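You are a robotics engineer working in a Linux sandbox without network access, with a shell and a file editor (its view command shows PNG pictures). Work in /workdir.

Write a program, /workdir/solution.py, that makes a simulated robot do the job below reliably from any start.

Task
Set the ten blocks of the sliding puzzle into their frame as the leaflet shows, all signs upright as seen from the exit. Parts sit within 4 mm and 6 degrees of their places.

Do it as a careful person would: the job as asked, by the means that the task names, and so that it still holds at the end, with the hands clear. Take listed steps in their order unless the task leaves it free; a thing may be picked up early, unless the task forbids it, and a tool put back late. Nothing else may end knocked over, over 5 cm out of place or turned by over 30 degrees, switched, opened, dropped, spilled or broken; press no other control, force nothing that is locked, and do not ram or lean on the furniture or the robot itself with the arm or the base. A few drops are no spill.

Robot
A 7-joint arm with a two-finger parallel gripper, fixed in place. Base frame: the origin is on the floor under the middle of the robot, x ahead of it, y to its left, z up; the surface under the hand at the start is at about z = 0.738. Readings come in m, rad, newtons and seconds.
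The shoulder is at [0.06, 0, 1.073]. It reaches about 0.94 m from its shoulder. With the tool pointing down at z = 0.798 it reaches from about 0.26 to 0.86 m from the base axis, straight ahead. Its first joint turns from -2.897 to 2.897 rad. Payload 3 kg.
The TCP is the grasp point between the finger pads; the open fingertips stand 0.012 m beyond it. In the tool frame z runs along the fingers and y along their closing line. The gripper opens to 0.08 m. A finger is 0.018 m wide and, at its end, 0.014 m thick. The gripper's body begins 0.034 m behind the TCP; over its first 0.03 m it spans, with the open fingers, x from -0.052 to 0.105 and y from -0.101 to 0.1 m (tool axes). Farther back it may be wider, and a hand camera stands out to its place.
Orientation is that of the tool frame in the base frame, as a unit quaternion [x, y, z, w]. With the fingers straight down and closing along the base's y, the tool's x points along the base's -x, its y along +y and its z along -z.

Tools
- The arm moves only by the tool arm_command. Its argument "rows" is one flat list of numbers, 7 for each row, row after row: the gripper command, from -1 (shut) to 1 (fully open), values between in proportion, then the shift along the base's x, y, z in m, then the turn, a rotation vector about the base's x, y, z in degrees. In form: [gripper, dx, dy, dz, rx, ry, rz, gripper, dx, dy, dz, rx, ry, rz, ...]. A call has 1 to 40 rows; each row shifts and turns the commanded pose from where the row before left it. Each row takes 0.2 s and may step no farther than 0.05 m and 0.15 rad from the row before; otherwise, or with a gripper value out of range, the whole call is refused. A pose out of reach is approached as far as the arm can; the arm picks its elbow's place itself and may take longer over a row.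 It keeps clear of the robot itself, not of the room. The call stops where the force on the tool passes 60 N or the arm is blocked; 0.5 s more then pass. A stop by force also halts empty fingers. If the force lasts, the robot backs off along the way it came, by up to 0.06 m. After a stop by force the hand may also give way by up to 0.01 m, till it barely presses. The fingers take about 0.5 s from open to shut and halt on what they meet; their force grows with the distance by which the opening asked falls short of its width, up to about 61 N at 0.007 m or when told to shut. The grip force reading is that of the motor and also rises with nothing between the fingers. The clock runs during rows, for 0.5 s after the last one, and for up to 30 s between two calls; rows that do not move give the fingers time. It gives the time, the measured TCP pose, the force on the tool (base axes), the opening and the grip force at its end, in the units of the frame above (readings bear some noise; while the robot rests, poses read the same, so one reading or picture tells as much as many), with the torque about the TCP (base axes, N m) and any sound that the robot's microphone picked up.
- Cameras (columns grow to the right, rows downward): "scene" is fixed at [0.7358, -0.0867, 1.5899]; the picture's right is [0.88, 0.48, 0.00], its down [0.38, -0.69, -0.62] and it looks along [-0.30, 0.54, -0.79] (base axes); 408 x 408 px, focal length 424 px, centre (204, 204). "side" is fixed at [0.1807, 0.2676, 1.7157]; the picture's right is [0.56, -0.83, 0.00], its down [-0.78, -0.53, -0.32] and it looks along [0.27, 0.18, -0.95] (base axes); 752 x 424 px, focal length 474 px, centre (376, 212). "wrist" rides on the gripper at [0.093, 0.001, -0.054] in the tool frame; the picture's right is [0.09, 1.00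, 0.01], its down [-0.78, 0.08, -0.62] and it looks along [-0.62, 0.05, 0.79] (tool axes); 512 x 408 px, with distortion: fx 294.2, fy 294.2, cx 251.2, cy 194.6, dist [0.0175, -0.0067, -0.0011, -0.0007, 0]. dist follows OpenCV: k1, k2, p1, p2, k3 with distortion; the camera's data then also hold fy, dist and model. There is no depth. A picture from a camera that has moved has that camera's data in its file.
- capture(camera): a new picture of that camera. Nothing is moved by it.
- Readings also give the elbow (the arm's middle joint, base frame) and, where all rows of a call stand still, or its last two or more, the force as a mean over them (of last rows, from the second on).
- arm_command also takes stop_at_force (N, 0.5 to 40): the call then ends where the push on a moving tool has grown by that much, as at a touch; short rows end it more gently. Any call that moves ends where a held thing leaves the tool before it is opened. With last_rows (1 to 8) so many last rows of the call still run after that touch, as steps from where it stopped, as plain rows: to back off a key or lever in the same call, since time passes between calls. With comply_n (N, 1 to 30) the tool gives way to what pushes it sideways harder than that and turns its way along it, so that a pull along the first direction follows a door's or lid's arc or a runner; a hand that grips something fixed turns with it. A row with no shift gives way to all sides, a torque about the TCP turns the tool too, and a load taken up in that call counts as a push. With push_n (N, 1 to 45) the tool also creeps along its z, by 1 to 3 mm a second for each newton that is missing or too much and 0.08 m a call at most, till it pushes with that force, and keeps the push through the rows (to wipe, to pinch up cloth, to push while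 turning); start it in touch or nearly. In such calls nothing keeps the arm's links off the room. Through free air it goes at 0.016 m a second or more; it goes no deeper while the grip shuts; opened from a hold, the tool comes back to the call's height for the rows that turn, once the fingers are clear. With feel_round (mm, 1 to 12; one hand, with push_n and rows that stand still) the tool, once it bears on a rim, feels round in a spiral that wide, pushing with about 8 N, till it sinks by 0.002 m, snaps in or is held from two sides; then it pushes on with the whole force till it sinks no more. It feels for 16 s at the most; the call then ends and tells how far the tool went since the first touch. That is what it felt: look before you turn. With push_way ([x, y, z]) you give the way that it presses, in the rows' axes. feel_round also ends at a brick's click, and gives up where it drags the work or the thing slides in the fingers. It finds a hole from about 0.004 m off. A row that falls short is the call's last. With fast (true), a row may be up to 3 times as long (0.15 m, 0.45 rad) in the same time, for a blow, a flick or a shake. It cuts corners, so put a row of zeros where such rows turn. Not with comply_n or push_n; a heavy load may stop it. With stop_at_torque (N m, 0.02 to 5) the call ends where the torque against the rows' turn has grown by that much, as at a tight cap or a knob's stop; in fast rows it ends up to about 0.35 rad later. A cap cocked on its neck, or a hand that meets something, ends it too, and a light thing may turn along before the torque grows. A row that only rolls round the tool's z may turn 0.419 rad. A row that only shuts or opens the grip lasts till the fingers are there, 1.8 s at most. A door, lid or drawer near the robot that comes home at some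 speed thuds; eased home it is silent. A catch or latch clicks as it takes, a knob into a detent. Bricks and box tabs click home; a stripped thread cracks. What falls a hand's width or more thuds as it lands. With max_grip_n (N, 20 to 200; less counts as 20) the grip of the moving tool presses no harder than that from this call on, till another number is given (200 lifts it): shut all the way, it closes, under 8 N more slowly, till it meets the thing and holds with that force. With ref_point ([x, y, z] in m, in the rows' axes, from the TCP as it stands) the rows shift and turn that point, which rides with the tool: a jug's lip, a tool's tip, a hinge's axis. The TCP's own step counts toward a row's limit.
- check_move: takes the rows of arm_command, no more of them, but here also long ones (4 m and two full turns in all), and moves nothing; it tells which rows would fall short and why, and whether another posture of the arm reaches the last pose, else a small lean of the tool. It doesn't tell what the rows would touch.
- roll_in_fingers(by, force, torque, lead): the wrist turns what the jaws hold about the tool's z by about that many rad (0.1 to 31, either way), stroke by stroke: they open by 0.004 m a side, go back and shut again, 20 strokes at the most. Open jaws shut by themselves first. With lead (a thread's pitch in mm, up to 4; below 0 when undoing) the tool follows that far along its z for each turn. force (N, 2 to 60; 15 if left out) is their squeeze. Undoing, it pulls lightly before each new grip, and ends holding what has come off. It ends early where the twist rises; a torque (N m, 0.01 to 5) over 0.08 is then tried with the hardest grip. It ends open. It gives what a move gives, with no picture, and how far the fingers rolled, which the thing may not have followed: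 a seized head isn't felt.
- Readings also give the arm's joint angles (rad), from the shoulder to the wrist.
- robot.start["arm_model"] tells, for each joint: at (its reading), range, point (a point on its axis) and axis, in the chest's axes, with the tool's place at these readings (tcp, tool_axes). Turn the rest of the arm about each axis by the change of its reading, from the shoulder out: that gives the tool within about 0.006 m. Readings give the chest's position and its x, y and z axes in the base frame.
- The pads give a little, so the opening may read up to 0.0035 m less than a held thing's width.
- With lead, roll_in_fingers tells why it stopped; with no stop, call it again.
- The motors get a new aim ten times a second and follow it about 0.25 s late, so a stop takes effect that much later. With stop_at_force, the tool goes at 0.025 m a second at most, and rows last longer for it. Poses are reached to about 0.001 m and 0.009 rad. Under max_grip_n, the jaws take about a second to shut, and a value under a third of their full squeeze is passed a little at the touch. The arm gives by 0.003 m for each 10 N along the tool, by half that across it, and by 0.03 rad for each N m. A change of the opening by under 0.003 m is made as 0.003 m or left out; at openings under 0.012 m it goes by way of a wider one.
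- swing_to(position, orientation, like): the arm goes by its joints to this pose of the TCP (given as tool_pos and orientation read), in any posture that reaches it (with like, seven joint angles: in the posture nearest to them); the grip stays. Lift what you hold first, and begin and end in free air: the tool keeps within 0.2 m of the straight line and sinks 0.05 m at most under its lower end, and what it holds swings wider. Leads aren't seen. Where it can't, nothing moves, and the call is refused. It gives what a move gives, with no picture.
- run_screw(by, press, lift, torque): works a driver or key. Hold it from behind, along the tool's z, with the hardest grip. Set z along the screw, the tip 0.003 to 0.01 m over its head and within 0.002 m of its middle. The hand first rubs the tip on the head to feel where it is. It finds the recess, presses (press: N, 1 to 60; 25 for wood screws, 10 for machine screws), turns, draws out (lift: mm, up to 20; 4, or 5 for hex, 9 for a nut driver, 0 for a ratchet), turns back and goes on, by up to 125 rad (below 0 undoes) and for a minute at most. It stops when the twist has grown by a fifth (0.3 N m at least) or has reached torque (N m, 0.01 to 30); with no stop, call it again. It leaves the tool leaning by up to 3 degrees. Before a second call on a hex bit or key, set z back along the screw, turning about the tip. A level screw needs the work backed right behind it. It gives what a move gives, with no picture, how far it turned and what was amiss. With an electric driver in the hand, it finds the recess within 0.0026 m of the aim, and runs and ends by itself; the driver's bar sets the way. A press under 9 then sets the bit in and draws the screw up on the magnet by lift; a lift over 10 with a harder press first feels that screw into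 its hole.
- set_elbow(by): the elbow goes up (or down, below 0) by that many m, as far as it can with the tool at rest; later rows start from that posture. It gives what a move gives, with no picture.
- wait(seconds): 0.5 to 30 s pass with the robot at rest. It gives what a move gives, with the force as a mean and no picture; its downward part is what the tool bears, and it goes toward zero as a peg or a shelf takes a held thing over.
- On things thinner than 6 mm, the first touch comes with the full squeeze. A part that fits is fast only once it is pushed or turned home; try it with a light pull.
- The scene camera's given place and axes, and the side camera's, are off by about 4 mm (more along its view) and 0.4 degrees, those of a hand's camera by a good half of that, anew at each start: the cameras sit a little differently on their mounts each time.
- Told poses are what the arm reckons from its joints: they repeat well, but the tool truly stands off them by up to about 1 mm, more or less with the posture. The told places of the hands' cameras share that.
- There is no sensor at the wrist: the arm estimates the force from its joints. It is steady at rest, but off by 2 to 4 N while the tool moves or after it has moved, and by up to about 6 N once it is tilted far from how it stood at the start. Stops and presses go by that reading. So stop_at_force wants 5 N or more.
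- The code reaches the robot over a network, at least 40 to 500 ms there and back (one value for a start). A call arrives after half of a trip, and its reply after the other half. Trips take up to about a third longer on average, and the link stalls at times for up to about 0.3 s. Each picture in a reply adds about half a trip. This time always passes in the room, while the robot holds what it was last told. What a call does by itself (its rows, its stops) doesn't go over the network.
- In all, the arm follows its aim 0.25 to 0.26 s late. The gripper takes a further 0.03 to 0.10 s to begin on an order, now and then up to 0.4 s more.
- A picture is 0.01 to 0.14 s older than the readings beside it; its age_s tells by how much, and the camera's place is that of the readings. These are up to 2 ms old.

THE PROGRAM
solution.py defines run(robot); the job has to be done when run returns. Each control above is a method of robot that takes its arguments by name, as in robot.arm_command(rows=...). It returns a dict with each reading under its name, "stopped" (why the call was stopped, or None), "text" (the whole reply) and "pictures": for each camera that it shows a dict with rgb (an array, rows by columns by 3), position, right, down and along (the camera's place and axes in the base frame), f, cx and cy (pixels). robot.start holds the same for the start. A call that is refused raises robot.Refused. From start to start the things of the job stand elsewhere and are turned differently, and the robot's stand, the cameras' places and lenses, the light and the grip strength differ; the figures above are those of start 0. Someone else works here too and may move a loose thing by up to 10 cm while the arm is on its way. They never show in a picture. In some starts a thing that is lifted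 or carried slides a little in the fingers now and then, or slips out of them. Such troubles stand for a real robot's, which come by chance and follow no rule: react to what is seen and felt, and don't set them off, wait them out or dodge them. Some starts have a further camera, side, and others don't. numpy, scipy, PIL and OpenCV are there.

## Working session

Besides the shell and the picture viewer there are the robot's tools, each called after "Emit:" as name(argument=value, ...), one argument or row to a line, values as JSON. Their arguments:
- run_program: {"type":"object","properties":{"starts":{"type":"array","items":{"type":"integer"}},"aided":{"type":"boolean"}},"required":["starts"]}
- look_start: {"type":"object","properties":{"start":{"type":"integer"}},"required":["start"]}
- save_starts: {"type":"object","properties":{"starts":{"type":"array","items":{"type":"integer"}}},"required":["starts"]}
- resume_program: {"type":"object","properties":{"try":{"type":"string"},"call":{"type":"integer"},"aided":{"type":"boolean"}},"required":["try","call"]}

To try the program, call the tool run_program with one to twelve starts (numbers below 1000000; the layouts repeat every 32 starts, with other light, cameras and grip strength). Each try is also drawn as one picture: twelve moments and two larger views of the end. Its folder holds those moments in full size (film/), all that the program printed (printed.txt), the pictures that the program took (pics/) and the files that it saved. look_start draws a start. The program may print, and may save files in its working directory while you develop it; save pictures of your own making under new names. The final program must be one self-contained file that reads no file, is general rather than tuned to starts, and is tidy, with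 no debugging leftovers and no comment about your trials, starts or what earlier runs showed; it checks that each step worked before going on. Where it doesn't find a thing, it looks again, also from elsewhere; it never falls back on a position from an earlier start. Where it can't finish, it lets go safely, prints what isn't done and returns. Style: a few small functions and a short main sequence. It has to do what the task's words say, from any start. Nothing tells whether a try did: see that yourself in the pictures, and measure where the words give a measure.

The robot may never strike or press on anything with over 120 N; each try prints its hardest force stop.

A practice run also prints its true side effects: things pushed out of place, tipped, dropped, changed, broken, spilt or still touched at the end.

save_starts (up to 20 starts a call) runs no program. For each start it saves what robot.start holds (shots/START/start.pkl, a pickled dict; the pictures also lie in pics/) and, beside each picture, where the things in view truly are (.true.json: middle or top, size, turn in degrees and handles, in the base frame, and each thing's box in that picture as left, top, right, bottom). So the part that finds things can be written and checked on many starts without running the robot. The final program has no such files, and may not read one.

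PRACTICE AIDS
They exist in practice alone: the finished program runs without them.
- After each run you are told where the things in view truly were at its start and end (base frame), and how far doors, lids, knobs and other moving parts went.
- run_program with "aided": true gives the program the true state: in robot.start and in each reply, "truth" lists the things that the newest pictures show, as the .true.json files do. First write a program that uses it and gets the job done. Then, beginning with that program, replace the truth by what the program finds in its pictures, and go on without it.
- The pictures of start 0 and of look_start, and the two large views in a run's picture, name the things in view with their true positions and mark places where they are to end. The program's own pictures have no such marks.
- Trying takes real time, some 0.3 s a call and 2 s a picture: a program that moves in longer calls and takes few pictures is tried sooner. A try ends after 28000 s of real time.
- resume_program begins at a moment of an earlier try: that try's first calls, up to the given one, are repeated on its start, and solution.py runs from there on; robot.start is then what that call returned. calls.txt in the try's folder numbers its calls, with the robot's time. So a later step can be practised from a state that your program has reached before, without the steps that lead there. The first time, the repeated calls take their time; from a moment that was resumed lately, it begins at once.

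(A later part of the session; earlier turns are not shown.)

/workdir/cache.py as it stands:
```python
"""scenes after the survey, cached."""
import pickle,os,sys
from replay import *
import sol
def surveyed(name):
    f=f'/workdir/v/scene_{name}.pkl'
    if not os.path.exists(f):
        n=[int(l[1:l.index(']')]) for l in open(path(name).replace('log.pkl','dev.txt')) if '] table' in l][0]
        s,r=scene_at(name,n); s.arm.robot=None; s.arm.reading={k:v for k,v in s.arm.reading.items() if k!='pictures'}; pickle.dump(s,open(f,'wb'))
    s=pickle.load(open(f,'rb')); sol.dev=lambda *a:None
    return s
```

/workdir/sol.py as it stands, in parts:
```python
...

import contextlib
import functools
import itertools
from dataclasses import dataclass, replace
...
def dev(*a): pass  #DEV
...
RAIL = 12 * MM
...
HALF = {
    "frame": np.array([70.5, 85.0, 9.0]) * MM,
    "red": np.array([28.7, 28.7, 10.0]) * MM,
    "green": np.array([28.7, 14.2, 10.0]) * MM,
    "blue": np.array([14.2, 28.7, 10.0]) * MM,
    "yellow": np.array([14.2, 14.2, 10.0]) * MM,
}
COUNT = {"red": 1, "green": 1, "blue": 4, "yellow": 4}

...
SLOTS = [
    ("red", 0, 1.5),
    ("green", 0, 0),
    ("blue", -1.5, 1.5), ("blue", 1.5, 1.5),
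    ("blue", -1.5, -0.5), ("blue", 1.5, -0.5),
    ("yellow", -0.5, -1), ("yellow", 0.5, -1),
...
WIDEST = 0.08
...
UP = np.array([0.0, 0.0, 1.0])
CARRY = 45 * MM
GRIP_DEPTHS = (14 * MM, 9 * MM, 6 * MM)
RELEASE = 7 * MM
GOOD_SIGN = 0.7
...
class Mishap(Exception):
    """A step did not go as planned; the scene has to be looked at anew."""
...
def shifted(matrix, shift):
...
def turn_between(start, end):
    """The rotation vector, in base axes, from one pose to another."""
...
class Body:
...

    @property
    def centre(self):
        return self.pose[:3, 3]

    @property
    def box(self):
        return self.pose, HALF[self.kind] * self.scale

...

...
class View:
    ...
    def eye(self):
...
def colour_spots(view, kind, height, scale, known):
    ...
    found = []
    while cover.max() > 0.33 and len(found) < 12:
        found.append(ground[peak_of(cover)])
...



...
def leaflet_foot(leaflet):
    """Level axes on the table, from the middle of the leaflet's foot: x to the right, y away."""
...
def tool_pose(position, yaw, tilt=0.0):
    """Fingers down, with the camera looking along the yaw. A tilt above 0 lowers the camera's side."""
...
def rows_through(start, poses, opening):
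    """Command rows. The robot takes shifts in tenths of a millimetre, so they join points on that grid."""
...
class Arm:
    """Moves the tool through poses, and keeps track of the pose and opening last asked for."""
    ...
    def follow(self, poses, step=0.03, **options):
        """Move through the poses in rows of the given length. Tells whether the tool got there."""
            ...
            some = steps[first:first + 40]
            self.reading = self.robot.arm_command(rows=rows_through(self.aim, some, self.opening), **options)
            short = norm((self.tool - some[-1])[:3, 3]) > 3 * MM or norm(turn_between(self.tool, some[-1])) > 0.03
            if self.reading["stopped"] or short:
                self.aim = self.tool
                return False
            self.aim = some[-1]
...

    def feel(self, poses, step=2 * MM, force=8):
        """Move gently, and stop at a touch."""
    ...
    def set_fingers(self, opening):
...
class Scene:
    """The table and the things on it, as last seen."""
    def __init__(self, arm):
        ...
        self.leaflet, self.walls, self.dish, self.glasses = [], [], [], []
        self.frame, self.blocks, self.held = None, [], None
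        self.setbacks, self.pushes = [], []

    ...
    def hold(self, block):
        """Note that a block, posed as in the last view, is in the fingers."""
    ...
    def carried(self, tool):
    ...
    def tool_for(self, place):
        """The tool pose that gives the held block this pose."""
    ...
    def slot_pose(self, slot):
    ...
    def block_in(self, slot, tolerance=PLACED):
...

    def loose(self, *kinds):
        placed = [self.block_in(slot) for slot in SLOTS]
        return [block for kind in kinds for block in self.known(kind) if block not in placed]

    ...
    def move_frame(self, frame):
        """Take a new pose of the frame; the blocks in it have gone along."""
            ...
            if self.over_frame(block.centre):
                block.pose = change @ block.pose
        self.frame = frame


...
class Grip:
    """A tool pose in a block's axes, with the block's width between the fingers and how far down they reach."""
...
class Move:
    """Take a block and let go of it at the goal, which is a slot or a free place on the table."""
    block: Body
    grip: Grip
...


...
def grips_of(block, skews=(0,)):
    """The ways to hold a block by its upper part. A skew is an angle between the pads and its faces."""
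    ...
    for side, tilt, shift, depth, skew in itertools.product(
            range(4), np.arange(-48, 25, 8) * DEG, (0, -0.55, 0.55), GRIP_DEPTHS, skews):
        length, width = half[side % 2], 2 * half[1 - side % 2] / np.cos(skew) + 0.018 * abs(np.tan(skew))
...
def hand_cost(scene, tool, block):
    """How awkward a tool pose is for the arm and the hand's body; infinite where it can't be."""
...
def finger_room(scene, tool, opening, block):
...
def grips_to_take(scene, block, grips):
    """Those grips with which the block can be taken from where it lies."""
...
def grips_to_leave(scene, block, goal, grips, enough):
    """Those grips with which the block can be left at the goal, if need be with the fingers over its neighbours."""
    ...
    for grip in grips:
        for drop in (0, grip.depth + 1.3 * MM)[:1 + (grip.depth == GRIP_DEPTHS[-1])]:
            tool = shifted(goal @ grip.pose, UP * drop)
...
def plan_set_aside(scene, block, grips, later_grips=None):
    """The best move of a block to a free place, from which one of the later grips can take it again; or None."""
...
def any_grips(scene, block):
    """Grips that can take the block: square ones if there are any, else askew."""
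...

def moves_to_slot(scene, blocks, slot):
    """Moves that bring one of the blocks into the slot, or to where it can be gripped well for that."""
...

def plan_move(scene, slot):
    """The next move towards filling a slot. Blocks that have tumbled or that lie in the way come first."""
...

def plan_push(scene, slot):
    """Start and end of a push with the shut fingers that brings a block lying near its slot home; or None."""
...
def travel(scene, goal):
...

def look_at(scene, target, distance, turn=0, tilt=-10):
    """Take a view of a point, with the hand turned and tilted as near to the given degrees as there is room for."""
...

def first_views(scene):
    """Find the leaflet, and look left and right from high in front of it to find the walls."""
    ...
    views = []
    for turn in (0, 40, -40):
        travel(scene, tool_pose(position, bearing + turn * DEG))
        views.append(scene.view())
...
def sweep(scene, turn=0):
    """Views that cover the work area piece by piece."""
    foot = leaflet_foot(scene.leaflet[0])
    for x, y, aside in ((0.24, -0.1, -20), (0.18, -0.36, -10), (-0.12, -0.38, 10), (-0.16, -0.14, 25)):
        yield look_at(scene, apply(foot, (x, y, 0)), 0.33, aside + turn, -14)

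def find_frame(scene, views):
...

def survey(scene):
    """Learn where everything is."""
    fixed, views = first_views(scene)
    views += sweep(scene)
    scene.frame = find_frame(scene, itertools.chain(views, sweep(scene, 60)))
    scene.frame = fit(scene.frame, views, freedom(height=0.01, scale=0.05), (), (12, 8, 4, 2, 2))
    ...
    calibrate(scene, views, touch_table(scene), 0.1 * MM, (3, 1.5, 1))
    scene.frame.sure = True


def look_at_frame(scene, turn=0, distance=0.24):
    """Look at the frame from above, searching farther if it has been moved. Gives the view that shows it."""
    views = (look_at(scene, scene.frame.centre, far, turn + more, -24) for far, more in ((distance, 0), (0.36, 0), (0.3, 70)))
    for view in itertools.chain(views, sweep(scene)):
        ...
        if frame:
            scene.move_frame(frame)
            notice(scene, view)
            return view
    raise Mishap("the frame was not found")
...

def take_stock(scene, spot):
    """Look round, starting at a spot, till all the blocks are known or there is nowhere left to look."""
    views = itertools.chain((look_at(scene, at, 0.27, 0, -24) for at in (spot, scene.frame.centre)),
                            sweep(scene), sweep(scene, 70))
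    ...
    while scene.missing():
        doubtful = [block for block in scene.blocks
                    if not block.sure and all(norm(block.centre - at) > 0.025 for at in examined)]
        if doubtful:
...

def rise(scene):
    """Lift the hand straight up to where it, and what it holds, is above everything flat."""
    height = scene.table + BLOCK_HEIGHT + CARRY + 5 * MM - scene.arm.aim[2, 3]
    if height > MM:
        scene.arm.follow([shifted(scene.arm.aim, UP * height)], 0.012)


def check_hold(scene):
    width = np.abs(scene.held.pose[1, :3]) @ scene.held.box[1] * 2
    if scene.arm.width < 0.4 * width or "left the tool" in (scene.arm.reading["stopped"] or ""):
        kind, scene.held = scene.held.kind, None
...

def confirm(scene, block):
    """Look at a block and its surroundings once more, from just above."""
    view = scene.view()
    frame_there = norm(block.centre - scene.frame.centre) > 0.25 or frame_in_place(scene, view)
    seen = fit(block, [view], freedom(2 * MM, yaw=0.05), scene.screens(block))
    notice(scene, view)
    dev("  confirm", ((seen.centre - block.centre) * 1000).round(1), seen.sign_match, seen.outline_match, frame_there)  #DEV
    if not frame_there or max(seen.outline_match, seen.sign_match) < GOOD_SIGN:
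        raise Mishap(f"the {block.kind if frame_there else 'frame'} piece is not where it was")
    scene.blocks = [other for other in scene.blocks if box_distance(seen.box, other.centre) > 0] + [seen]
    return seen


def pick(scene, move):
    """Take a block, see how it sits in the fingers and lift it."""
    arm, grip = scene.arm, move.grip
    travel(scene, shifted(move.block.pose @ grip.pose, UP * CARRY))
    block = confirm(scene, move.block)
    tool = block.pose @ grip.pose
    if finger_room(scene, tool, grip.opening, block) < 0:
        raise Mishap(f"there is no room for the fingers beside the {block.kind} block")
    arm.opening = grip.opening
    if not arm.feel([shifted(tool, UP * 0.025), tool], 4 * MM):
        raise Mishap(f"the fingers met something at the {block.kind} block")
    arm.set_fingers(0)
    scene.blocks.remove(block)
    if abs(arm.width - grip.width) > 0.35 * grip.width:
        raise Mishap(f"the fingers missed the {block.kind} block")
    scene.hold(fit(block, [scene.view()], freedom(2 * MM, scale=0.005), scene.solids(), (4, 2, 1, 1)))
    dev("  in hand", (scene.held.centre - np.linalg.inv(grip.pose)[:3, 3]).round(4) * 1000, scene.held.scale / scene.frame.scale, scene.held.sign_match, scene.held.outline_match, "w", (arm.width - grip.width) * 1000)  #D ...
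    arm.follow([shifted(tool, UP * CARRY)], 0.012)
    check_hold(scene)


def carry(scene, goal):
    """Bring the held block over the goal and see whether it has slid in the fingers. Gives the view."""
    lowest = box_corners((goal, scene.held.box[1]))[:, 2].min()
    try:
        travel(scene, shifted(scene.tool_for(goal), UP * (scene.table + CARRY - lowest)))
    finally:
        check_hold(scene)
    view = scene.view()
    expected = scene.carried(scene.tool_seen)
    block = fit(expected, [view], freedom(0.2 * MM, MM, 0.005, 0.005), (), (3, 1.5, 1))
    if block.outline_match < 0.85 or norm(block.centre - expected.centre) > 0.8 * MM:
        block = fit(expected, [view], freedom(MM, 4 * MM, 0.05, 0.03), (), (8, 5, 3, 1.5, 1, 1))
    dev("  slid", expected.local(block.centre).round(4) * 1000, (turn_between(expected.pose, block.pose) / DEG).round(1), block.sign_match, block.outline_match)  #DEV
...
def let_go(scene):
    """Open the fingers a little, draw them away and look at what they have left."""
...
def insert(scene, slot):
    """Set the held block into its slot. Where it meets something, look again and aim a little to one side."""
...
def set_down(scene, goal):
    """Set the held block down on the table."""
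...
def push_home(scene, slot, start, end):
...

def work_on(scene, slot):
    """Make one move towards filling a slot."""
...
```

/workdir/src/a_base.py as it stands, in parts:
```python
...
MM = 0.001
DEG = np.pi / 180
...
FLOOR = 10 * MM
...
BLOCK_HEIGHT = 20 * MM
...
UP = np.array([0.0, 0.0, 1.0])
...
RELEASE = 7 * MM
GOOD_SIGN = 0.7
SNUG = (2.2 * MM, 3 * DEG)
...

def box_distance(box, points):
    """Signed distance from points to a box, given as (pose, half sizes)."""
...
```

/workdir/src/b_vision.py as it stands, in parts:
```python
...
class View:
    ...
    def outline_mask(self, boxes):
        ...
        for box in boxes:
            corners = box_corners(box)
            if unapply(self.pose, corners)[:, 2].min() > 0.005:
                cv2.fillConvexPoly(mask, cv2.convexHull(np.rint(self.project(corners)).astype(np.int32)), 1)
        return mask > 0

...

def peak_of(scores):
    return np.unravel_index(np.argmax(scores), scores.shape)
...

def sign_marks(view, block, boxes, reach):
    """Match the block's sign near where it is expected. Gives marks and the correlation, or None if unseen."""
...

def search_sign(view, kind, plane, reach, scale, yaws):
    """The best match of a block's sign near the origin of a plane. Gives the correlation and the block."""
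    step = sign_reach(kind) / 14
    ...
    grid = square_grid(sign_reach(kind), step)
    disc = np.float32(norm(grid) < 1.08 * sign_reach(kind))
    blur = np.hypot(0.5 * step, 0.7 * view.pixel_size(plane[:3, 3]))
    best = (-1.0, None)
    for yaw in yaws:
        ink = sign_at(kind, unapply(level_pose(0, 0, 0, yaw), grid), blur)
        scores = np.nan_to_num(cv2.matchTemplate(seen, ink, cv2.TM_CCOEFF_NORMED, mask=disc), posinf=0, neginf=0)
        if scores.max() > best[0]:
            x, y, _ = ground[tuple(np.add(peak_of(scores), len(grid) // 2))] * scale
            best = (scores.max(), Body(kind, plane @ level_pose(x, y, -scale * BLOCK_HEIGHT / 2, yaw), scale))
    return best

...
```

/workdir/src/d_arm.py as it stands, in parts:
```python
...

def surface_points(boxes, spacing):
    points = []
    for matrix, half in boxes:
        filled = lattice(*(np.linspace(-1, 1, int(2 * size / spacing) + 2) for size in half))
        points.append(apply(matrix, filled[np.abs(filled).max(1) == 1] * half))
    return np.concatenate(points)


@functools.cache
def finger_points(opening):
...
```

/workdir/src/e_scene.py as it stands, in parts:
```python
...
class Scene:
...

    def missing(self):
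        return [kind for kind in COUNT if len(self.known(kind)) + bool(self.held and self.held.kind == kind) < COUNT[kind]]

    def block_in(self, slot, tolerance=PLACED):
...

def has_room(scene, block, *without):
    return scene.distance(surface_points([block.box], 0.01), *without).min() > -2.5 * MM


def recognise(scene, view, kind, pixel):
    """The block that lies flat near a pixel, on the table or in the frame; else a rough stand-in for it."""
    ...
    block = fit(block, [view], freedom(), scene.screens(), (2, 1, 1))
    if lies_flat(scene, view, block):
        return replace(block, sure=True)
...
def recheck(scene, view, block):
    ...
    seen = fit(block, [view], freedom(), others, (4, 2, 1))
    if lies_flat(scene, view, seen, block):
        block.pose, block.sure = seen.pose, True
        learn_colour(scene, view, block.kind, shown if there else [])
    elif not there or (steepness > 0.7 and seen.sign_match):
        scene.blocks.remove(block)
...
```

View /workdir/v/a.png

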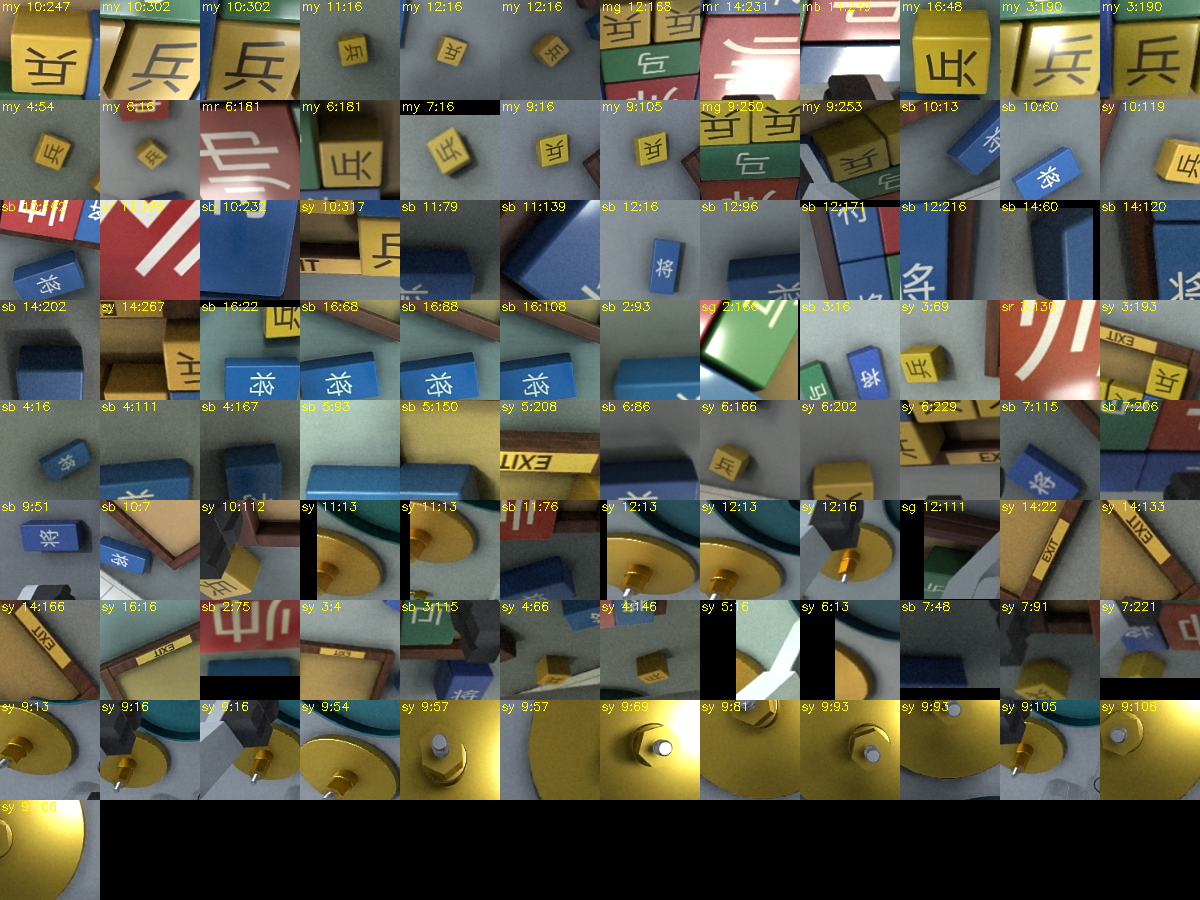

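```bash
cd /workdir && cat > ed.py <<'E'
import re
def sub(f,a,b):
    f='/workdir/src/'+f; s=open(f).read(); assert s.count(a)==1,(f,s.count(a),a); open(f,'w').write(s.replace(a,b))
def redef(f,name,new):
    """Replace a top-level function (with its decorators kept) by new text."""
    f='/workdir/src/'+f; s=open(f).read()
    a=re.search(r'^def %s\('%name,s,re.M).start(); m=re.search(r'\n\n\n(?=\S)',s[a:]); b=a+m.start() if m else len(s.rstrip('\n'))
    open(f,'w').write(s[:a]+new.strip('\n')+s[b:] if new.strip() else s[:a]+s[b+3:])
E
python3 - <<'E'
from ed import *
sub('b_vision.py','''            corners = box_corners(box)
            if unapply(self.pose, corners)[:, 2].min() > 0.005:
                cv2.fillConvexPoly(mask, cv2.convexHull(np.rint(self.project(corners)).astype(np.int32)), 1)
''','''            points = surface_points([box], 0.02)
            points = points[unit(unapply(self.pose, points))[:, 2] > 0.55]
            if len(points):
                cv2.fillConvexPoly(mask, cv2.convexHull(np.rint(self.project(points)).astype(np.int32)), 1)
''')
redef('d_arm.py','surface_points','')
sub('a_base.py','def box_distance(','''def surface_points(boxes, spacing):
    points = []
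    for matrix, half in boxes:
        filled = lattice(*(np.linspace(-1, 1, int(2 * size / spacing) + 2) for size in half))
        points.append(apply(matrix, filled[np.abs(filled).max(1) == 1] * half))
    return np.concatenate(points)


def box_distance(''')
redef('b_vision.py','sign_marks','''
def sign_patch(view, block, boxes):
    """The pixels round a block's sign, its points there, which of them show it, and the ink to expect; or None."""
    top, up = block.world((0, 0, BLOCK_HEIGHT / 2)), block.pose[:3, 2]
    area = block.world(lattice((-1, 0, 1), (-1, 0, 1), [0]) * sign_reach(block.kind) + (0, 0, BLOCK_HEIGHT / 2))
    if unit(view.eye - top) @ up < 0.25 or view.shows(area, boxes, 0).mean() < 0.7:
        return None
    corners = view.project(area)
    low = np.maximum(corners.min(0), 0).astype(int)
    high = np.minimum(corners.max(0) + 1, view.size).astype(int)
    pixels = np.stack(np.meshgrid(np.arange(low[0], high[0]), np.arange(low[1], high[1])), -1)
    spots = view.on_plane(pixels, top, up)
    points = block.local(spots)
    used = (np.abs(points[..., :2]) < sign_reach(block.kind)).all(-1)
    used &= view.shows(spots.reshape(-1, 3), boxes, 0.5 * MM).reshape(used.shape)
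    if used.sum() < 60 or min(used.shape) < 5:
        return None
    return pixels, points, used, cv2.GaussianBlur(sign_at(block.kind, points, view.pixel_size(top) / 2), (0, 0), 0.6)


def without_shading(values, pixels):
    """What is left of values at some pixels once a smooth change of the light is taken out."""
    x, y = ((pixels - pixels.mean(0)) / np.ptp(pixels)).T
    terms = np.polynomial.polynomial.polyvander2d(x, y, (2, 2))
    return values - terms @ np.linalg.lstsq(terms, values, rcond=None)[0]


def sign_marks(view, block, boxes, reach):
    """Match the block's sign near where it is expected. Gives marks and the correlation, or None if unseen."""
    patch = sign_patch(view, block, boxes)
    if patch is None:
        return None
    pixels, points, used, ink = patch
    pad, (left, top) = int(np.clip(reach / view.pixel_size(block.centre), 1, 20)), pixels[0, 0]
    window = np.pad(view.bright, pad, "edge")[top:, left:][:ink.shape[0] + 2 * pad, :ink.shape[1] + 2 * pad]
    pixels = pixels[used] + peak_of(correlations(window, ink, used))[::-1] - pad
    seen, expected = without_shading(sample(view.bright, pixels), pixels), without_shading(ink[used], pixels)
    match, contrast = unit(seen) @ unit(expected), max(seen @ expected / (expected @ expected + 1e-9), 0.02)
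    slopes = np.stack(np.gradient(ink)[::-1], -1)[used]
    steep = norm(slopes) > 0.35 * norm(slopes).max()
    slide = np.clip((expected - seen / contrast)[steep] / norm(slopes[steep]), -1.5, 1.5)
    normals, weights = unit(slopes[steep]), norm(slopes[steep]) ** 2
    weights *= min(len(weights) / 2, 80) / (weights.sum() + 1e-9) * (match > 0.5)
    return Marks(view, points[used][steep], pixels[steep] + slide[:, None] * normals, normals, weights), match
''')
sub('b_vision.py','def peak_of(','''def correlations(image, pattern, mask):
    scores = cv2.matchTemplate(image, pattern, cv2.TM_CCOEFF_NORMED, mask=np.float32(mask))
    return np.nan_to_num(scores, posinf=0, neginf=0)


def peak_of(''')
sub('b_vision.py','np.nan_to_num(cv2.matchTemplate(seen, ink, cv2.TM_CCOEFF_NORMED, mask=disc), posinf=0, neginf=0)','correlations(seen, ink, disc)')
sub('b_vision.py','disc = np.float32(norm(grid) < 1.08 * sign_reach(kind))','disc = norm(grid) < 1.08 * sign_reach(kind)')
sub('b_vision.py','''def search_sign(view, kind, plane, reach, scale, yaws):
    """The best match of a block's sign near the origin of a plane. Gives the correlation and the block."""''','''def search_sign(view, kind, plane, reach, scale):
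    """The block whose sign matches best near the origin of a plane."""''')
sub('b_vision.py','    for yaw in yaws:\n','    for yaw in np.arange(0, 360, 8) * DEG:\n')
sub('b_vision.py','''-scale * BLOCK_HEIGHT / 2, yaw), scale))
    return best''','''-scale * BLOCK_HEIGHT / 2, yaw), scale))
    return best[1]''')
redef('e_scene.py','recognise','''
def top_behind(scene, view, spot):
    """The point of a flat block's top, on the table or in the frame, that the view has in line with a spot."""
    in_frame, on_table = [view.on_plane(view.project(spot), UP * (scene.table + height * scene.frame.scale))
                          for height in (FLOOR + BLOCK_HEIGHT, BLOCK_HEIGHT)]
    return in_frame if scene.over_frame(in_frame) else on_table


def recognise(scene, view, kind, top):
    """The block that lies flat with its top near a point, or None."""
    for reach in (16 * MM, 32 * MM):
        block = search_sign(view, kind, pose(top), reach, scene.frame.scale)
        block = fit(block, [view], freedom(), scene.screens(*scene.doubtful()), (2, 1, 1))
        if lies_flat(scene, block):
            return replace(block, sure=True)
    return None
''')
redef('e_scene.py','lies_flat','''
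def lies_flat(scene, block, *without):
    """Whether a block that was fitted as lying flat matches its sign and outline and cuts into nothing."""
    matches = block.sign_match > GOOD_SIGN + 0.15 * max(0, 0.7 - block.outline_match)
    room = scene.distance(surface_points([block.box], 0.01), *without, *scene.doubtful()).min()
    return matches and room > -2.5 * MM and resting(scene, block)
''')
redef('e_scene.py','has_room','')
sub('a_base.py','GOOD_SIGN = 0.7','GOOD_SIGN = 0.78')
sub('e_scene.py','''    if lies_flat(scene, view, seen, block):
        block.pose, block.sure = seen.pose, True
        learn_colour(scene, view, block.kind, shown if there else [])
    elif not there or (steepness > 0.7 and seen.sign_match):''','''    unmoved = block.sure and seen.outline_match > 0.7 and norm(seen.centre - block.centre) < 1.5 * MM
    if lies_flat(scene, seen, block):
        block.pose, block.sure = seen.pose, True
        learn_colour(scene, view, block.kind, shown if there else [])
    elif not unmoved and (not there or (steepness > 0.7 and seen.sign_match)):''')
redef('e_scene.py','notice','''
def unexplained(scene, view, kind, *without):
    """Points, at the height of a block's top, where the view shows its colour though no known thing is there."""
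    label = scene.frame.solids()[2]
    height = scene.table + BLOCK_HEIGHT * scene.frame.scale
    for spot in colour_spots(view, kind, height, scene.frame.scale, [label, *scene.screens(scene.frame, *without)]):
        if not screened(view.eye, spot[None], scene.screens(scene.frame, *without), MM)[0] and scene.in_area(spot):
            yield top_behind(scene, view, spot)


def notice(scene, view):
    """Bring the list of blocks up to date with a view. A patch of colour that is not made out gets a stand-in."""
    for block in sorted(scene.blocks, key=lambda block: block.sure):
        recheck(scene, view, block)
    for kind in COUNT:
        for top in unexplained(scene, view, kind, *scene.doubtful()):
            scene.blocks += filter(None, [recognise(scene, view, kind, top)])
    for kind in scene.missing():
        for top in unexplained(scene, view, kind):
            if kind in ("red", "yellow") or all(drum_distance(dish, top) > 0.01 for dish in scene.dish):
                scene.blocks.append(Body(kind, pose(top - UP * BLOCK_HEIGHT / 2 * scene.frame.scale), scene.frame.scale))
    scene.blocks = [block for block in scene.blocks if block.sure or (block.kind in scene.missing() and all(
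        box_distance(other.box, block.centre) > 5 * MM for other in scene.known(block.kind)))]
''')
sub('e_scene.py','''    def missing(self):
        return [kind for kind in COUNT if len(self.known(kind)) + bool(self.held and self.held.kind == kind) < COUNT[kind]]
''','''    def doubtful(self):
        return [block for block in self.blocks if not block.sure]

    def missing(self):
        in_hand = self.held and self.held.kind
        return [kind for kind, count in COUNT.items() if len(self.known(kind)) + (kind == in_hand) < count]

    def in_area(self, point):
        """Whether a point is in the part of the table before the leaflet where the work is done."""
        x, y, _ = unapply(leaflet_foot(self.leaflet[0]), point)
        return -0.5 < x < 0.38 and -0.65 < y < 0
''')
E
sh mk.sh; export OMP_NUM_THREADS=1 OPENBLAS_NUM_THREADS=1; time python3 t_rec.py; python3 t_rec2.py
```

```text
good 1534 bad 1 stand 668 false stand Counter({('blue', False): 24, ('yellow', False): 21, ('green', False): 5, ('blue', True): 4, ('yellow', True): 4, ('red', True): 2, ('green', True): 1}) miss Counter({('10', 'yellow'): 3, ('12', 'yellow'): 3, ('6', 'yellow'): 3, ('3', 'yellow'): 2, ('9', 'yellow'): 2, ('11', 'yellow'): 1, ('12', 'green'): 1, ('14', 'red'): 1, ('14', 'blue'): 1, ('14', 'yellow'): 1, ('4', 'yellow'): 1, ('6', 'red'): 1, ('7', 'yellow'): 1, ('9', 'green'): 1})
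sure 9 238 yellow 9.52 1.06 0.80 0.75 1.02 0.30 [328.0, 386.0] True
0 0.7 0 158 err [0.6 1.5] [0.3 0.6] sign [0.94 0.96 0.97] outline [0.94 1.   1.   1.  ]
0 0.7 1 310 err [0.5 1.8] [0.2 1. ] sign [0.93 0.95 0.97] outline [0.   0.6  0.87 0.97]
0.7 1.1 0 170 err [1.2 5.3] [0.3 0.8] sign [0.91 0.92 0.96] outline [0.96 1.   1.   1.  ]
0.7 1.1 1 282 err [0.6 2.1] [0.2 1. ] sign [0.93 0.95 0.97] outline [0.62 0.77 0.88 1.  ]
1.1 1.5 0 230 err [1.7 5.4] [0.3 1.1] sign [0.89 0.91 0.96] outline [0.76 0.97 1.   1.  ]
1.1 1.5 1 49 err [0.9 3.2] [0.2 0.8] sign [0.93 0.94 0.97] outline [0.79 0.85 0.95 1.  ]
1.5 2 0 148 err [2.2 6.1] [0.3 1. ] sign [0.87 0.9  0.95] outline [0.8  0.93 1.   1.  ]
1.5 2 1 20 err [0.9 3.1] [0.2 1.2] sign [0.92 0.94 0.96] outline [0.42 0.61 0.75 1.  ]
2 9 0 161 err [2.4 6.8] [0.5 1.8] sign [0.81 0.85 0.91] outline [0.86 0.93 1.   1.  ]
2 9 1 6 err [3.3 3.9] [0.3 0.7] sign [0.9  0.9  0.92] outline [0.7  0.7  0.73 0.98]
102
real	6m22.924s
user	11m3.191s
sys	0m0.502s
```

View /workdir/v/a.png

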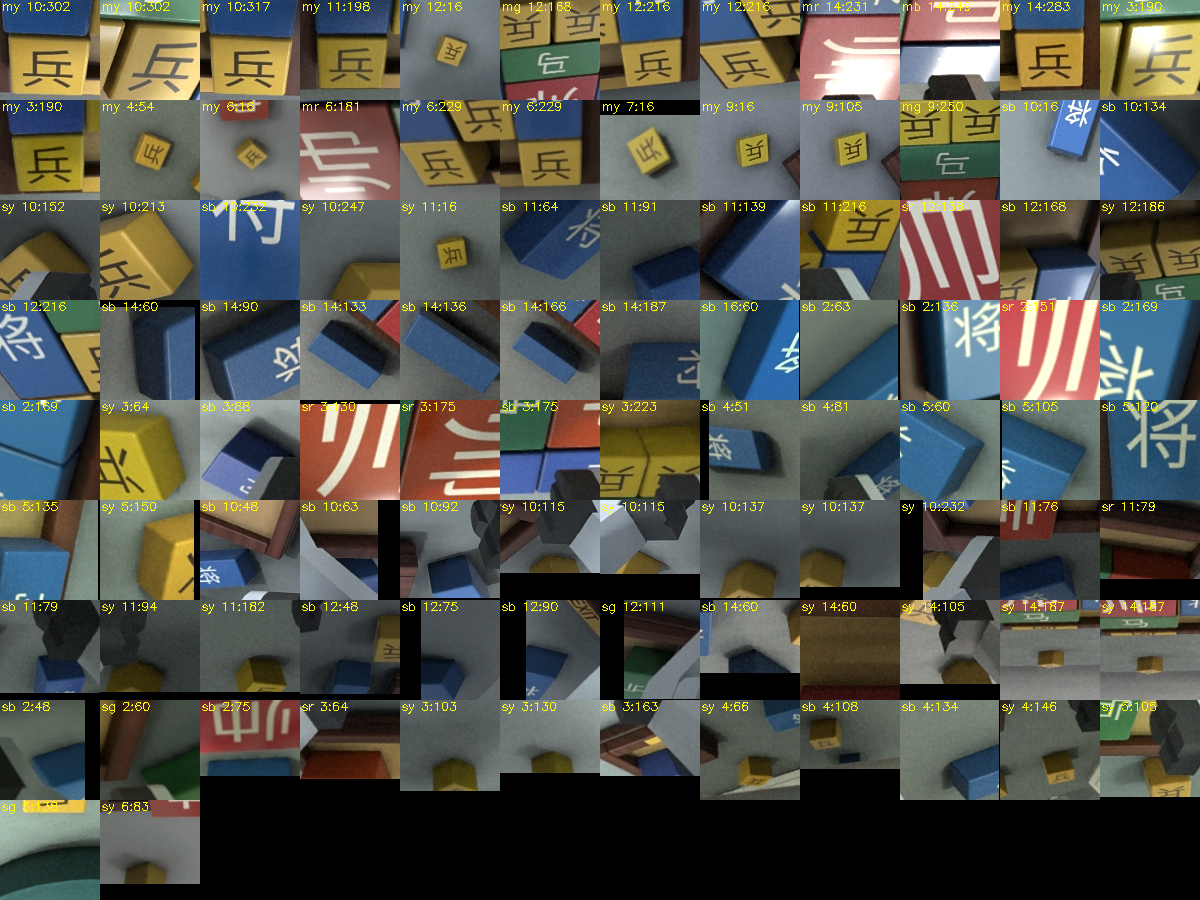

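```bash
cd /workdir && python3 - <<'E'
from ed import *
sub('b_vision.py','while cover.max() > 0.33 and len(found) < 12:','while cover.max() > 0.33:')
sub('e_scene.py','    label = scene.frame.solids()[2]\n','    label = scene.frame.pose @ pose(LABEL[0] * scene.frame.scale), LABEL[1] * scene.frame.scale\n')
sub('a_base.py','COUNT = {','LABEL = np.array([(0, -79, 9), (32, 6, 0.1)]) * MM\nCOUNT = {')
sub('a_base.py','GRIP_DEPTHS = (14 * MM, 9 * MM, 6 * MM)','GRIP_DEPTHS = np.array([15, 10.5, 6]) * MM')
sub('f_plan.py','(0, -0.55, 0.55), GRIP_DEPTHS, skews)','(0, -0.55, 0.55), GRIP_DEPTHS * block.scale, skews)')
sub('f_plan.py','[:1 + (grip.depth == GRIP_DEPTHS[-1])]:',' if grip.depth < 8 * MM else (0,):')
sub('g_act.py','''((0.24, -0.1, -20), (0.18, -0.36, -10), (-0.12, -0.38, 10), (-0.16, -0.14, 25)):
        yield look_at(scene, apply(foot, (x, y, 0)), 0.33, aside + turn, -14)''','''((0.24, -0.1, -20), (0.2, -0.38, -10), (0, -0.5, 0), (-0.16, -0.4, 10), (-0.18, -0.14, 25)):
        with contextlib.suppress(Mishap):
            yield look_at(scene, apply(foot, (x, y, 0)), 0.33, aside + turn, -14)''')

# planning a slide of the frame
sub('f_plan.py','def moves_to_slot(','''def grips_for_slot(scene, slot, enough):
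    """The grips with which a block could be left in the slot."""
    block = Body(slot[0], scene.slot_pose(slot), scene.frame.scale)
    return grips_to_leave(scene, block, block.pose, sorted(grips_of(block), key=lambda grip: grip.cost), enough)


def moves_to_slot(''')
sub('f_plan.py','def plan_push(','''def filling_cost(scene, shift, slots):
    """How awkward it would be to fill the slots in turn with the frame shifted and no loose blocks about."""
    trial, cost = copy.copy(scene), 0.0
    trial.frame = replace(scene.frame, pose=shifted(scene.frame.pose, shift))
    for slot in slots:
        trial.blocks = [Body(other[0], trial.slot_pose(other), trial.frame.scale) for other in SLOTS[:SLOTS.index(slot)]]
        cost += min([grip.cost for grip in grips_for_slot(trial, slot, 2)], default=HOPELESS)
    return cost


def rail_grips(frame):
    """The ways to hold the frame by the exit's rail or by a side rail near it."""
    x, y, z = (HALF["frame"] - (RAIL / 2, RAIL / 2, 0)) * frame.scale
    return [Grip(tool_pose((*at, z + 0.006 + 0.009 * abs(np.sin(tilt))), yaw + turn, tilt), RAIL * frame.scale, 6 * MM,
                 5 * tilt ** 2 + abs(at[0]) / x)
            for at, yaw in (((0, -y), np.pi / 2), ((x, -y / 2), 0), ((-x, -y / 2), 0))
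            for turn in (0, np.pi) for tilt in np.arange(-32, 17, 8) * DEG]


def plan_slide(scene, slots):
    """A short slide of the frame that makes the slots easier to reach, or a move that makes way for it; or None."""
    outline = surface_points([scene.frame.box], 0.015)
    shifts = [(scene.frame_home - scene.frame.centre) * (1, 1, 0) + FRAME_LEEWAY * pose(turn=UP * way)[:3, 0]
              for way in np.arange(0, 360, 22.5) * DEG]
    costs = [filling_cost(scene, shift, slots) + 2 * (scene.distance(outline + shift, scene.frame, *scene.placed()).min() < 0)
             if scene.distance(outline + shift, scene.frame, *scene.blocks).min() > 5 * MM else np.inf for shift in shifts]
    if min(costs) > filling_cost(scene, np.zeros(3), slots) - HOPELESS / 2:
        return None
    goal = shifted(scene.frame.pose, shifts[np.argmin(costs)])
    for block in scene.loose(*COUNT):
        if box_distance((goal, scene.frame.box[1]), surface_points([block.box], 0.01)).min() < 5 * MM:
            return plan_set_aside(scene, block, any_grips(scene, block))
    grips = grips_to_take(scene, scene.frame, rail_grips(scene.frame))
    grips = [grip for grip in grips if hand_cost(scene, goal @ grip.pose, scene.frame) < np.inf]
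    return Move(scene.frame, grips[0], goal, grips[0].cost) if grips else None


def plan_move(scene, slot):
    """The next move towards filling a slot. Blocks that have tumbled or that lie in the way come first."""
    loose = scene.loose(*COUNT)
    strays = [block for block in loose if scene.over_frame(block.centre) or not resting(scene, block)]
    wanted = [block for block in scene.loose(slot[0]) if resting(scene, block)]
    wanted = [block for block in wanted if block in strays] or wanted
    moves = moves_to_slot(scene, wanted, slot) if wanted and set(strays) <= set(wanted) else []
    if moves:
        return min(moves, key=lambda move: move.cost)
    if not strays and (move := plan_slide(scene, scene.open_slots())):
        return move
    near = [*(block.centre for block in wanted + strays), scene.slot_pose(slot)[:3, 3]]
    close = [block for block in loose if any(0 < norm(block.centre - point) < 0.085 for point in near)]
    for block in sorted(strays, key=lambda block: -block.centre[2]) + close:
        if move := plan_set_aside(scene, block, any_grips(scene, block)):
            return move
    raise Mishap(f"the hand can't bring a {slot[0]} block to its place")


def plan_push(''')
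s=open('src/f_plan.py').read(); a=s.index('def plan_move'); b=s.index('def filling_cost'); open('src/f_plan.py','w').write(s[:a]+s[b:])
sub('a_base.py','import contextlib\n','import contextlib\nimport copy\n')
sub('a_base.py','GOOD_SIGN = 0.78','FRAME_LEEWAY = 40 * MM\nHOPELESS = 100\nGOOD_SIGN = 0.78')
sub('e_scene.py','self.frame, self.blocks, self.held = None, [], None','self.frame, self.frame_home, self.blocks, self.held = None, None, [], None')
sub('e_scene.py','''    def loose(self, *kinds):
        placed = [self.block_in(slot) for slot in SLOTS]
''','''    def placed(self):
        return list(filter(None, map(self.block_in, SLOTS)))

    def open_slots(self):
        return [slot for slot in SLOTS if not (self.frame and self.block_in(slot))]

    def loose(self, *kinds):
        placed = self.placed()
''')
sub('e_scene.py','''                block.pose = change @ block.pose
        self.frame = frame''','''                block.pose = change @ block.pose
        self.frame = frame''')
sub('g_act.py','''            scene.move_frame(frame)
            notice(scene, view)
            return view''','''            if norm(frame.centre - scene.frame.centre) > 0.015:
                scene.frame_home = frame.centre
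            scene.move_frame(frame)
            return notice(scene, view)''')
sub('g_act.py','''def look_at_frame(scene, turn=0, distance=0.24):
    """Look at the frame from above, searching farther if it has been moved. Gives the view that shows it."""
    views = (look_at(scene, scene.frame.centre, far, turn + more, -24) for far, more in ((distance, 0), (0.36, 0), (0.3, 70)))''','''def look_at_frame(scene):
    """Measure the frame and what is in it from above, searching farther if it has been moved."""
    views = (look_at(scene, scene.frame.centre, far, turn, -24) for far, turn in ((0.21, 0), (0.34, 0), (0.3, 70)))''')
sub('g_act.py','    scene.frame.sure = True','    scene.frame.sure, scene.frame_home = True, scene.frame.centre')

redef('h_main.py','confirm','''
def confirm(scene, block):
    """Look at a block and its surroundings once more, from just above."""
    view = scene.view()
    seen = fit(block, [view], freedom(2 * MM, yaw=0.05), scene.screens(block))
    notice(scene, view)
    dev("  confirm", ((seen.centre - block.centre) * 1000).round(1), seen.sign_match, seen.outline_match)  #DEV
    if seen.outline_match < 0.7 and seen.sign_match < GOOD_SIGN:
        scene.blocks = [other for other in scene.blocks if other is not block]
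        raise Mishap(f"the {block.kind} block is not where it was")
    scene.blocks = [other for other in scene.blocks if box_distance(seen.box, other.centre) > 0] + [seen]
    return seen


def grasp(scene, body, grip):
    """Lower the fingers round a body, and shut them on it."""
    arm, tool = scene.arm, body.pose @ grip.pose
    if finger_room(scene, tool, grip.opening, body) < 0:
        raise Mishap(f"there is no room for the fingers beside the {body.name}")
    arm.opening = grip.opening
    if not arm.feel([shifted(tool, UP * 0.025), tool], 4 * MM):
        raise Mishap(f"the fingers met something at the {body.name}")
    arm.set_fingers(0)
    if abs(arm.width - grip.width) > 0.35 * grip.width:
        raise Mishap(f"the fingers missed the {body.name}")
''')
redef('h_main.py','pick','''
def pick(scene, move):
    """Take a block, see how it sits in the fingers and lift it."""
    travel(scene, shifted(move.body.pose @ move.grip.pose, UP * CARRY))
    block = confirm(scene, move.body)
    scene.blocks.remove(block)
    grasp(scene, block, move.grip)
    scene.hold(fit(block, [scene.view()], freedom(2 * MM, scale=0.005), scene.solids(), (4, 2, 1, 1)))
    dev("  in hand", (scene.held.centre - np.linalg.inv(move.grip.pose)[:3, 3]).round(4) * 1000, scene.held.scale / scene.frame.scale, scene.held.sign_match, scene.held.outline_match, "w", (scene.arm.width - move.grip.width) * 1000)  #DEV
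    scene.arm.follow([shifted(scene.arm.aim, UP * CARRY)], 0.012)
    check_hold(scene)


def measure_hold(scene, view):
    """See how the held block sits now. It can slide along the pads and swing between them."""
    expected, across = scene.carried(scene.tool_seen), np.abs(scene.held.pose[1, :3]).round()

    def play(slide, swing):
        return np.r_[0.2 * MM * across + slide * (1 - across), swing * across, 0]

    block = fit(expected, [view], play(0.5 * MM, 0.005), (), (3, 1.5, 1))
    if block.outline_match < 0.85 or norm(block.centre - expected.centre) > 0.8 * MM:
        block = max((fit(replace(expected, pose=shifted(expected.pose, -UP * sunk)), [view], play(2 * MM, 0.05), (),
                         (4, 3, 1.5, 1, 1)) for sunk in (MM, 4 * MM, 7 * MM)),
                    key=lambda seen: seen.outline_match + seen.sign_match)
    dev("  slid", expected.local(block.centre).round(4) * 1000, (turn_between(expected.pose, block.pose) / DEG).round(1), block.sign_match, block.outline_match)  #DEV
    sure = max(block.outline_match, block.sign_match) > 0.8
    scene.hold(replace(block if sure else expected, sure=sure))
''')
redef('h_main.py','carry','''
def carry(scene, goal):
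    """Bring the held block over the goal and look at both. Gives the view."""
    height = scene.table + CARRY + DANGLE * (not scene.held.sure) - box_corners((goal, scene.held.box[1]))[:, 2].min()
    try:
        travel(scene, shifted(scene.tool_for(goal), UP * height))
    finally:
        check_hold(scene)
    view = scene.view()
    measure_hold(scene, view)
    return view
''')
sub('a_base.py','CARRY = 45 * MM\n','CARRY = 45 * MM\nDANGLE = 20 * MM\n')
sub('a_base.py','''    @property
    def centre(self):''','''    @property
    def name(self):
        return self.kind if self.kind == "frame" else f"{self.kind} block"

    @property
    def centre(self):''')
sub('f_plan.py','''    """Take a block and let go of it at the goal, which is a slot or a free place on the table."""
    block: Body''','''    """Take a body and let go of it at the goal, which is a slot or a free place on the table."""
    body: Body''')
redef('h_main.py','rise','''
def rise(scene):
    """Lift the hand straight up to where it, and what it holds, is above everything flat."""
    height = scene.table + BLOCK_HEIGHT + CARRY + 5 * MM + DANGLE * bool(scene.held and not scene.held.sure)
    if height > scene.arm.aim[2, 3] + MM:
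        scene.arm.follow([shifted(scene.arm.aim, UP * (height - scene.arm.aim[2, 3]))], 0.012)
''')
s=open('src/h_main.py').read(); s=s[:s.index('def work_on')]+'''def slide_frame(scene, move):
    """Take the frame by a rail and draw it along the table."""
    look_at_frame(scene)
    if norm(scene.frame.centre - move.body.centre) > 3 * MM:
        raise Mishap("the frame is not where it was")
    travel(scene, shifted(scene.frame.pose @ move.grip.pose, UP * CARRY))
    grasp(scene, scene.frame, move.grip)
    scene.arm.feel([move.goal @ move.grip.pose], 4 * MM, 15)
    scene.arm.set_fingers(scene.arm.width + RELEASE)
    drawn = (scene.arm.tool - scene.frame.pose @ move.grip.pose)[:3, 3] * (1, 1, 0)
    scene.move_frame(replace(scene.frame, pose=shifted(scene.frame.pose, drawn)))
    rise(scene)
    scene.arm.set_fingers(WIDEST)
    look_at_frame(scene)


def work_on(scene, slot):
    """Make one move towards filling a slot."""
    move = plan_move(scene, slot)
    dev(slot, "direct" if move.slot else "ASIDE " + move.body.kind, "cost %.1f tilt %.0f depth %.0f" % (move.cost, -np.degrees(np.arcsin((move.body.pose @ move.grip.pose)[2, 0])), move.grip.depth * 1000), move.body.centre.round(3))  #DEV
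    try:
        if move.body is scene.frame:
            slide_frame(scene, move)
        elif move.slot:
            pick(scene, move)
            insert(scene, slot)
        else:
            pick(scene, move)
            set_down(scene, move.goal)
    except Mishap:
        scene.setbacks.append((move.goal if scene.held else move.body.pose) @ move.grip.pose)
        raise


def free_hand(scene):
    """Get the hand clear and empty, setting what it holds down at a free place."""
    arm = scene.arm
    if not scene.held and arm.opening < arm.width - 3 * MM:
        arm.set_fingers(arm.width + RELEASE)
    rise(scene)
    if scene.held:
        check_hold(scene)
        move = plan_set_aside(scene, scene.carried(arm.aim), [Grip(scene.tool_for(np.eye(4)), arm.width, 0, 0)])
        if move:
            set_down(scene, move.goal)
        else:
            lower_and_release(scene)
    arm.set_fingers(WIDEST)


def lower_and_release(scene):
    """Lower the held block straight down till it is borne, and let go of it there."""
    scene.arm.feel([shifted(scene.arm.aim, UP * (scene.table + 0.014 - scene.arm.aim[2, 3]))], 4 * MM)
    let_go(scene)


# ---------------------------------------------------------------- the job

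def next_step(scene):
    """Do what is to be done next. Tells whether there was anything."""
    take_stock(scene)
    push = next(filter(None, (plan_push(scene, slot) for slot in SLOTS)), None)
    if push:
        dev("PUSH", push[0])  #DEV
        push_home(scene, *push)
    elif scene.open_slots():
        work_on(scene, scene.open_slots()[0])
    else:
        return False
    return True


def assemble(scene):
    """Fill the slots in the leaflet's order, till a last look from above finds nothing more to do."""
    for _ in range(50):
        if not next_step(scene):
            look_at_frame(scene)
            if not next_step(scene):
                return


def resume(scene):
    free_hand(scene)
    look_at_frame(scene)
    assemble(scene)


def succeeds(step, *arguments):
    """Do a step and tell whether it went through; else say what went wrong."""
    try:
        step(*arguments)
    except (Mishap, ValueError, IndexError, cv2.error) as trouble:
        print(f"Setback: {trouble}.")
        dev("MISHAP", trouble if isinstance(trouble, Mishap) else __import__("traceback").format_exc())  #DEV
        return False
    return True


def run(robot):
    arm = Arm(robot)
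    for turn in (0, 25, -25):
        scene = Scene(arm)
        if succeeds(survey, scene, turn):
            any(succeeds(step, scene) for step in [assemble] + [resume] * 20)
            break
    if not succeeds(free_hand, scene) and scene.held:
        succeeds(lower_and_release, scene)
    left = [f"{kind} block at ({x}, {y})" for kind, x, y in scene.open_slots()]
    print(f"Not done: {', '.join(left)}." if left else "All ten blocks are in their places.")
'''
open('src/h_main.py','w').write(s)
sub('g_act.py','''def take_stock(scene, spot):
    """Look round, starting at a spot, till all the blocks are known or there is nowhere left to look."""
''','''def take_stock(scene):
    """Look round, first where a block was last had, till all are known or there is nowhere left to look."""
    spot = np.r_[scene.last_had[:2], scene.table]
''')
sub('g_act.py','''        doubtful = [block for block in scene.blocks
                    if not block.sure and all(norm(block.centre - at) > 0.025 for at in examined)]''','''        doubtful = [block for block in scene.doubtful() if all(norm(block.centre - at) > 0.025 for at in examined)]''')
sub('e_scene.py','self.setbacks, self.pushes = [], []','self.last_had, self.setbacks, self.pushes = arm.aim[:3, 3], [], []')
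sub('g_act.py','scene.frame.sure, scene.frame_home = True, scene.frame.centre','scene.frame.sure, scene.frame_home, scene.last_had = True, scene.frame.centre, scene.middle')
sub('h_main.py','''def check_hold(scene):
''','''def check_hold(scene):
    scene.last_had = scene.arm.tool[:3, 3]
''')
sub('h_main.py','''    travel(scene, shifted(move.body.pose @ move.grip.pose, UP * CARRY))
    block = confirm''','''    travel(scene, shifted(move.body.pose @ move.grip.pose, UP * CARRY))
    scene.last_had = move.body.centre
    block = confirm''')
sub('g_act.py','def first_views(scene):','def first_views(scene, turn):')
sub('g_act.py','''    for turn in (0, 40, -40):
        travel(scene, tool_pose(position, bearing + turn * DEG))''','''    for aside in (0, 40, -40):
        travel(scene, tool_pose(position, bearing + (aside + turn) * DEG))''')
sub('g_act.py','''def survey(scene):
    """Learn where everything is."""
    fixed, views = first_views(scene)
    views += sweep(scene)
    scene.frame = find_frame(scene, itertools.chain(views, sweep(scene, 60)))''','''def survey(scene, turn):
    """Learn where everything is, with the hand turned by so many degrees from its usual ways to look."""
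    rise(scene)
    scene.arm.opening = WIDEST
    fixed, views = first_views(scene, turn)
    views += sweep(scene, turn)
    scene.frame = find_frame(scene, itertools.chain(views, sweep(scene, turn + 60)))''')
s=open('src/h_main.py').read(); a=s.index('def rise'); b=s.index('def check_hold'); r=s[a:b]; open('src/h_main.py','w').write(s[:a]+s[b:])
sub('g_act.py','def look_at(',r+'def look_at(')
sub('d_arm.py','''            self.reading = self.robot.arm_command(rows=rows_through(self.aim, some, self.opening), **options)
''','''            try:
                self.reading = self.robot.arm_command(rows=rows_through(self.aim, some, self.opening), **options)
            except self.robot.Refused as refusal:
                raise Mishap(f"a move was refused ({refusal})") from refusal
''')
sub('h_main.py','''        rise(scene)
        look_at_frame(scene)
    raise Mishap(f"the {slot[0]} block does not go in")''','''        dev("RELOOK")  #DEV
        rise(scene)
        look_at_frame(scene)
    raise Mishap(f"the {slot[0]} block does not go in")''')
E
sh mk.sh; cat > t_16.py <<'E'
from cache import *
from sol import *
import time
s=surveyed('014_start16'); s.frame_home=s.frame.centre
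t=time.time(); m=plan_move(s,SLOTS[0]); print(time.time()-t,m.body.kind,m.body.centre,m.goal[:3,3],m.cost)
E
python3 t_16.py
```

```text
5.629274368286133 blue [0.57754462 0.54186964 0.75455529] [0.46091909 0.44603668 0.75455529] 3.5953931693194208
```

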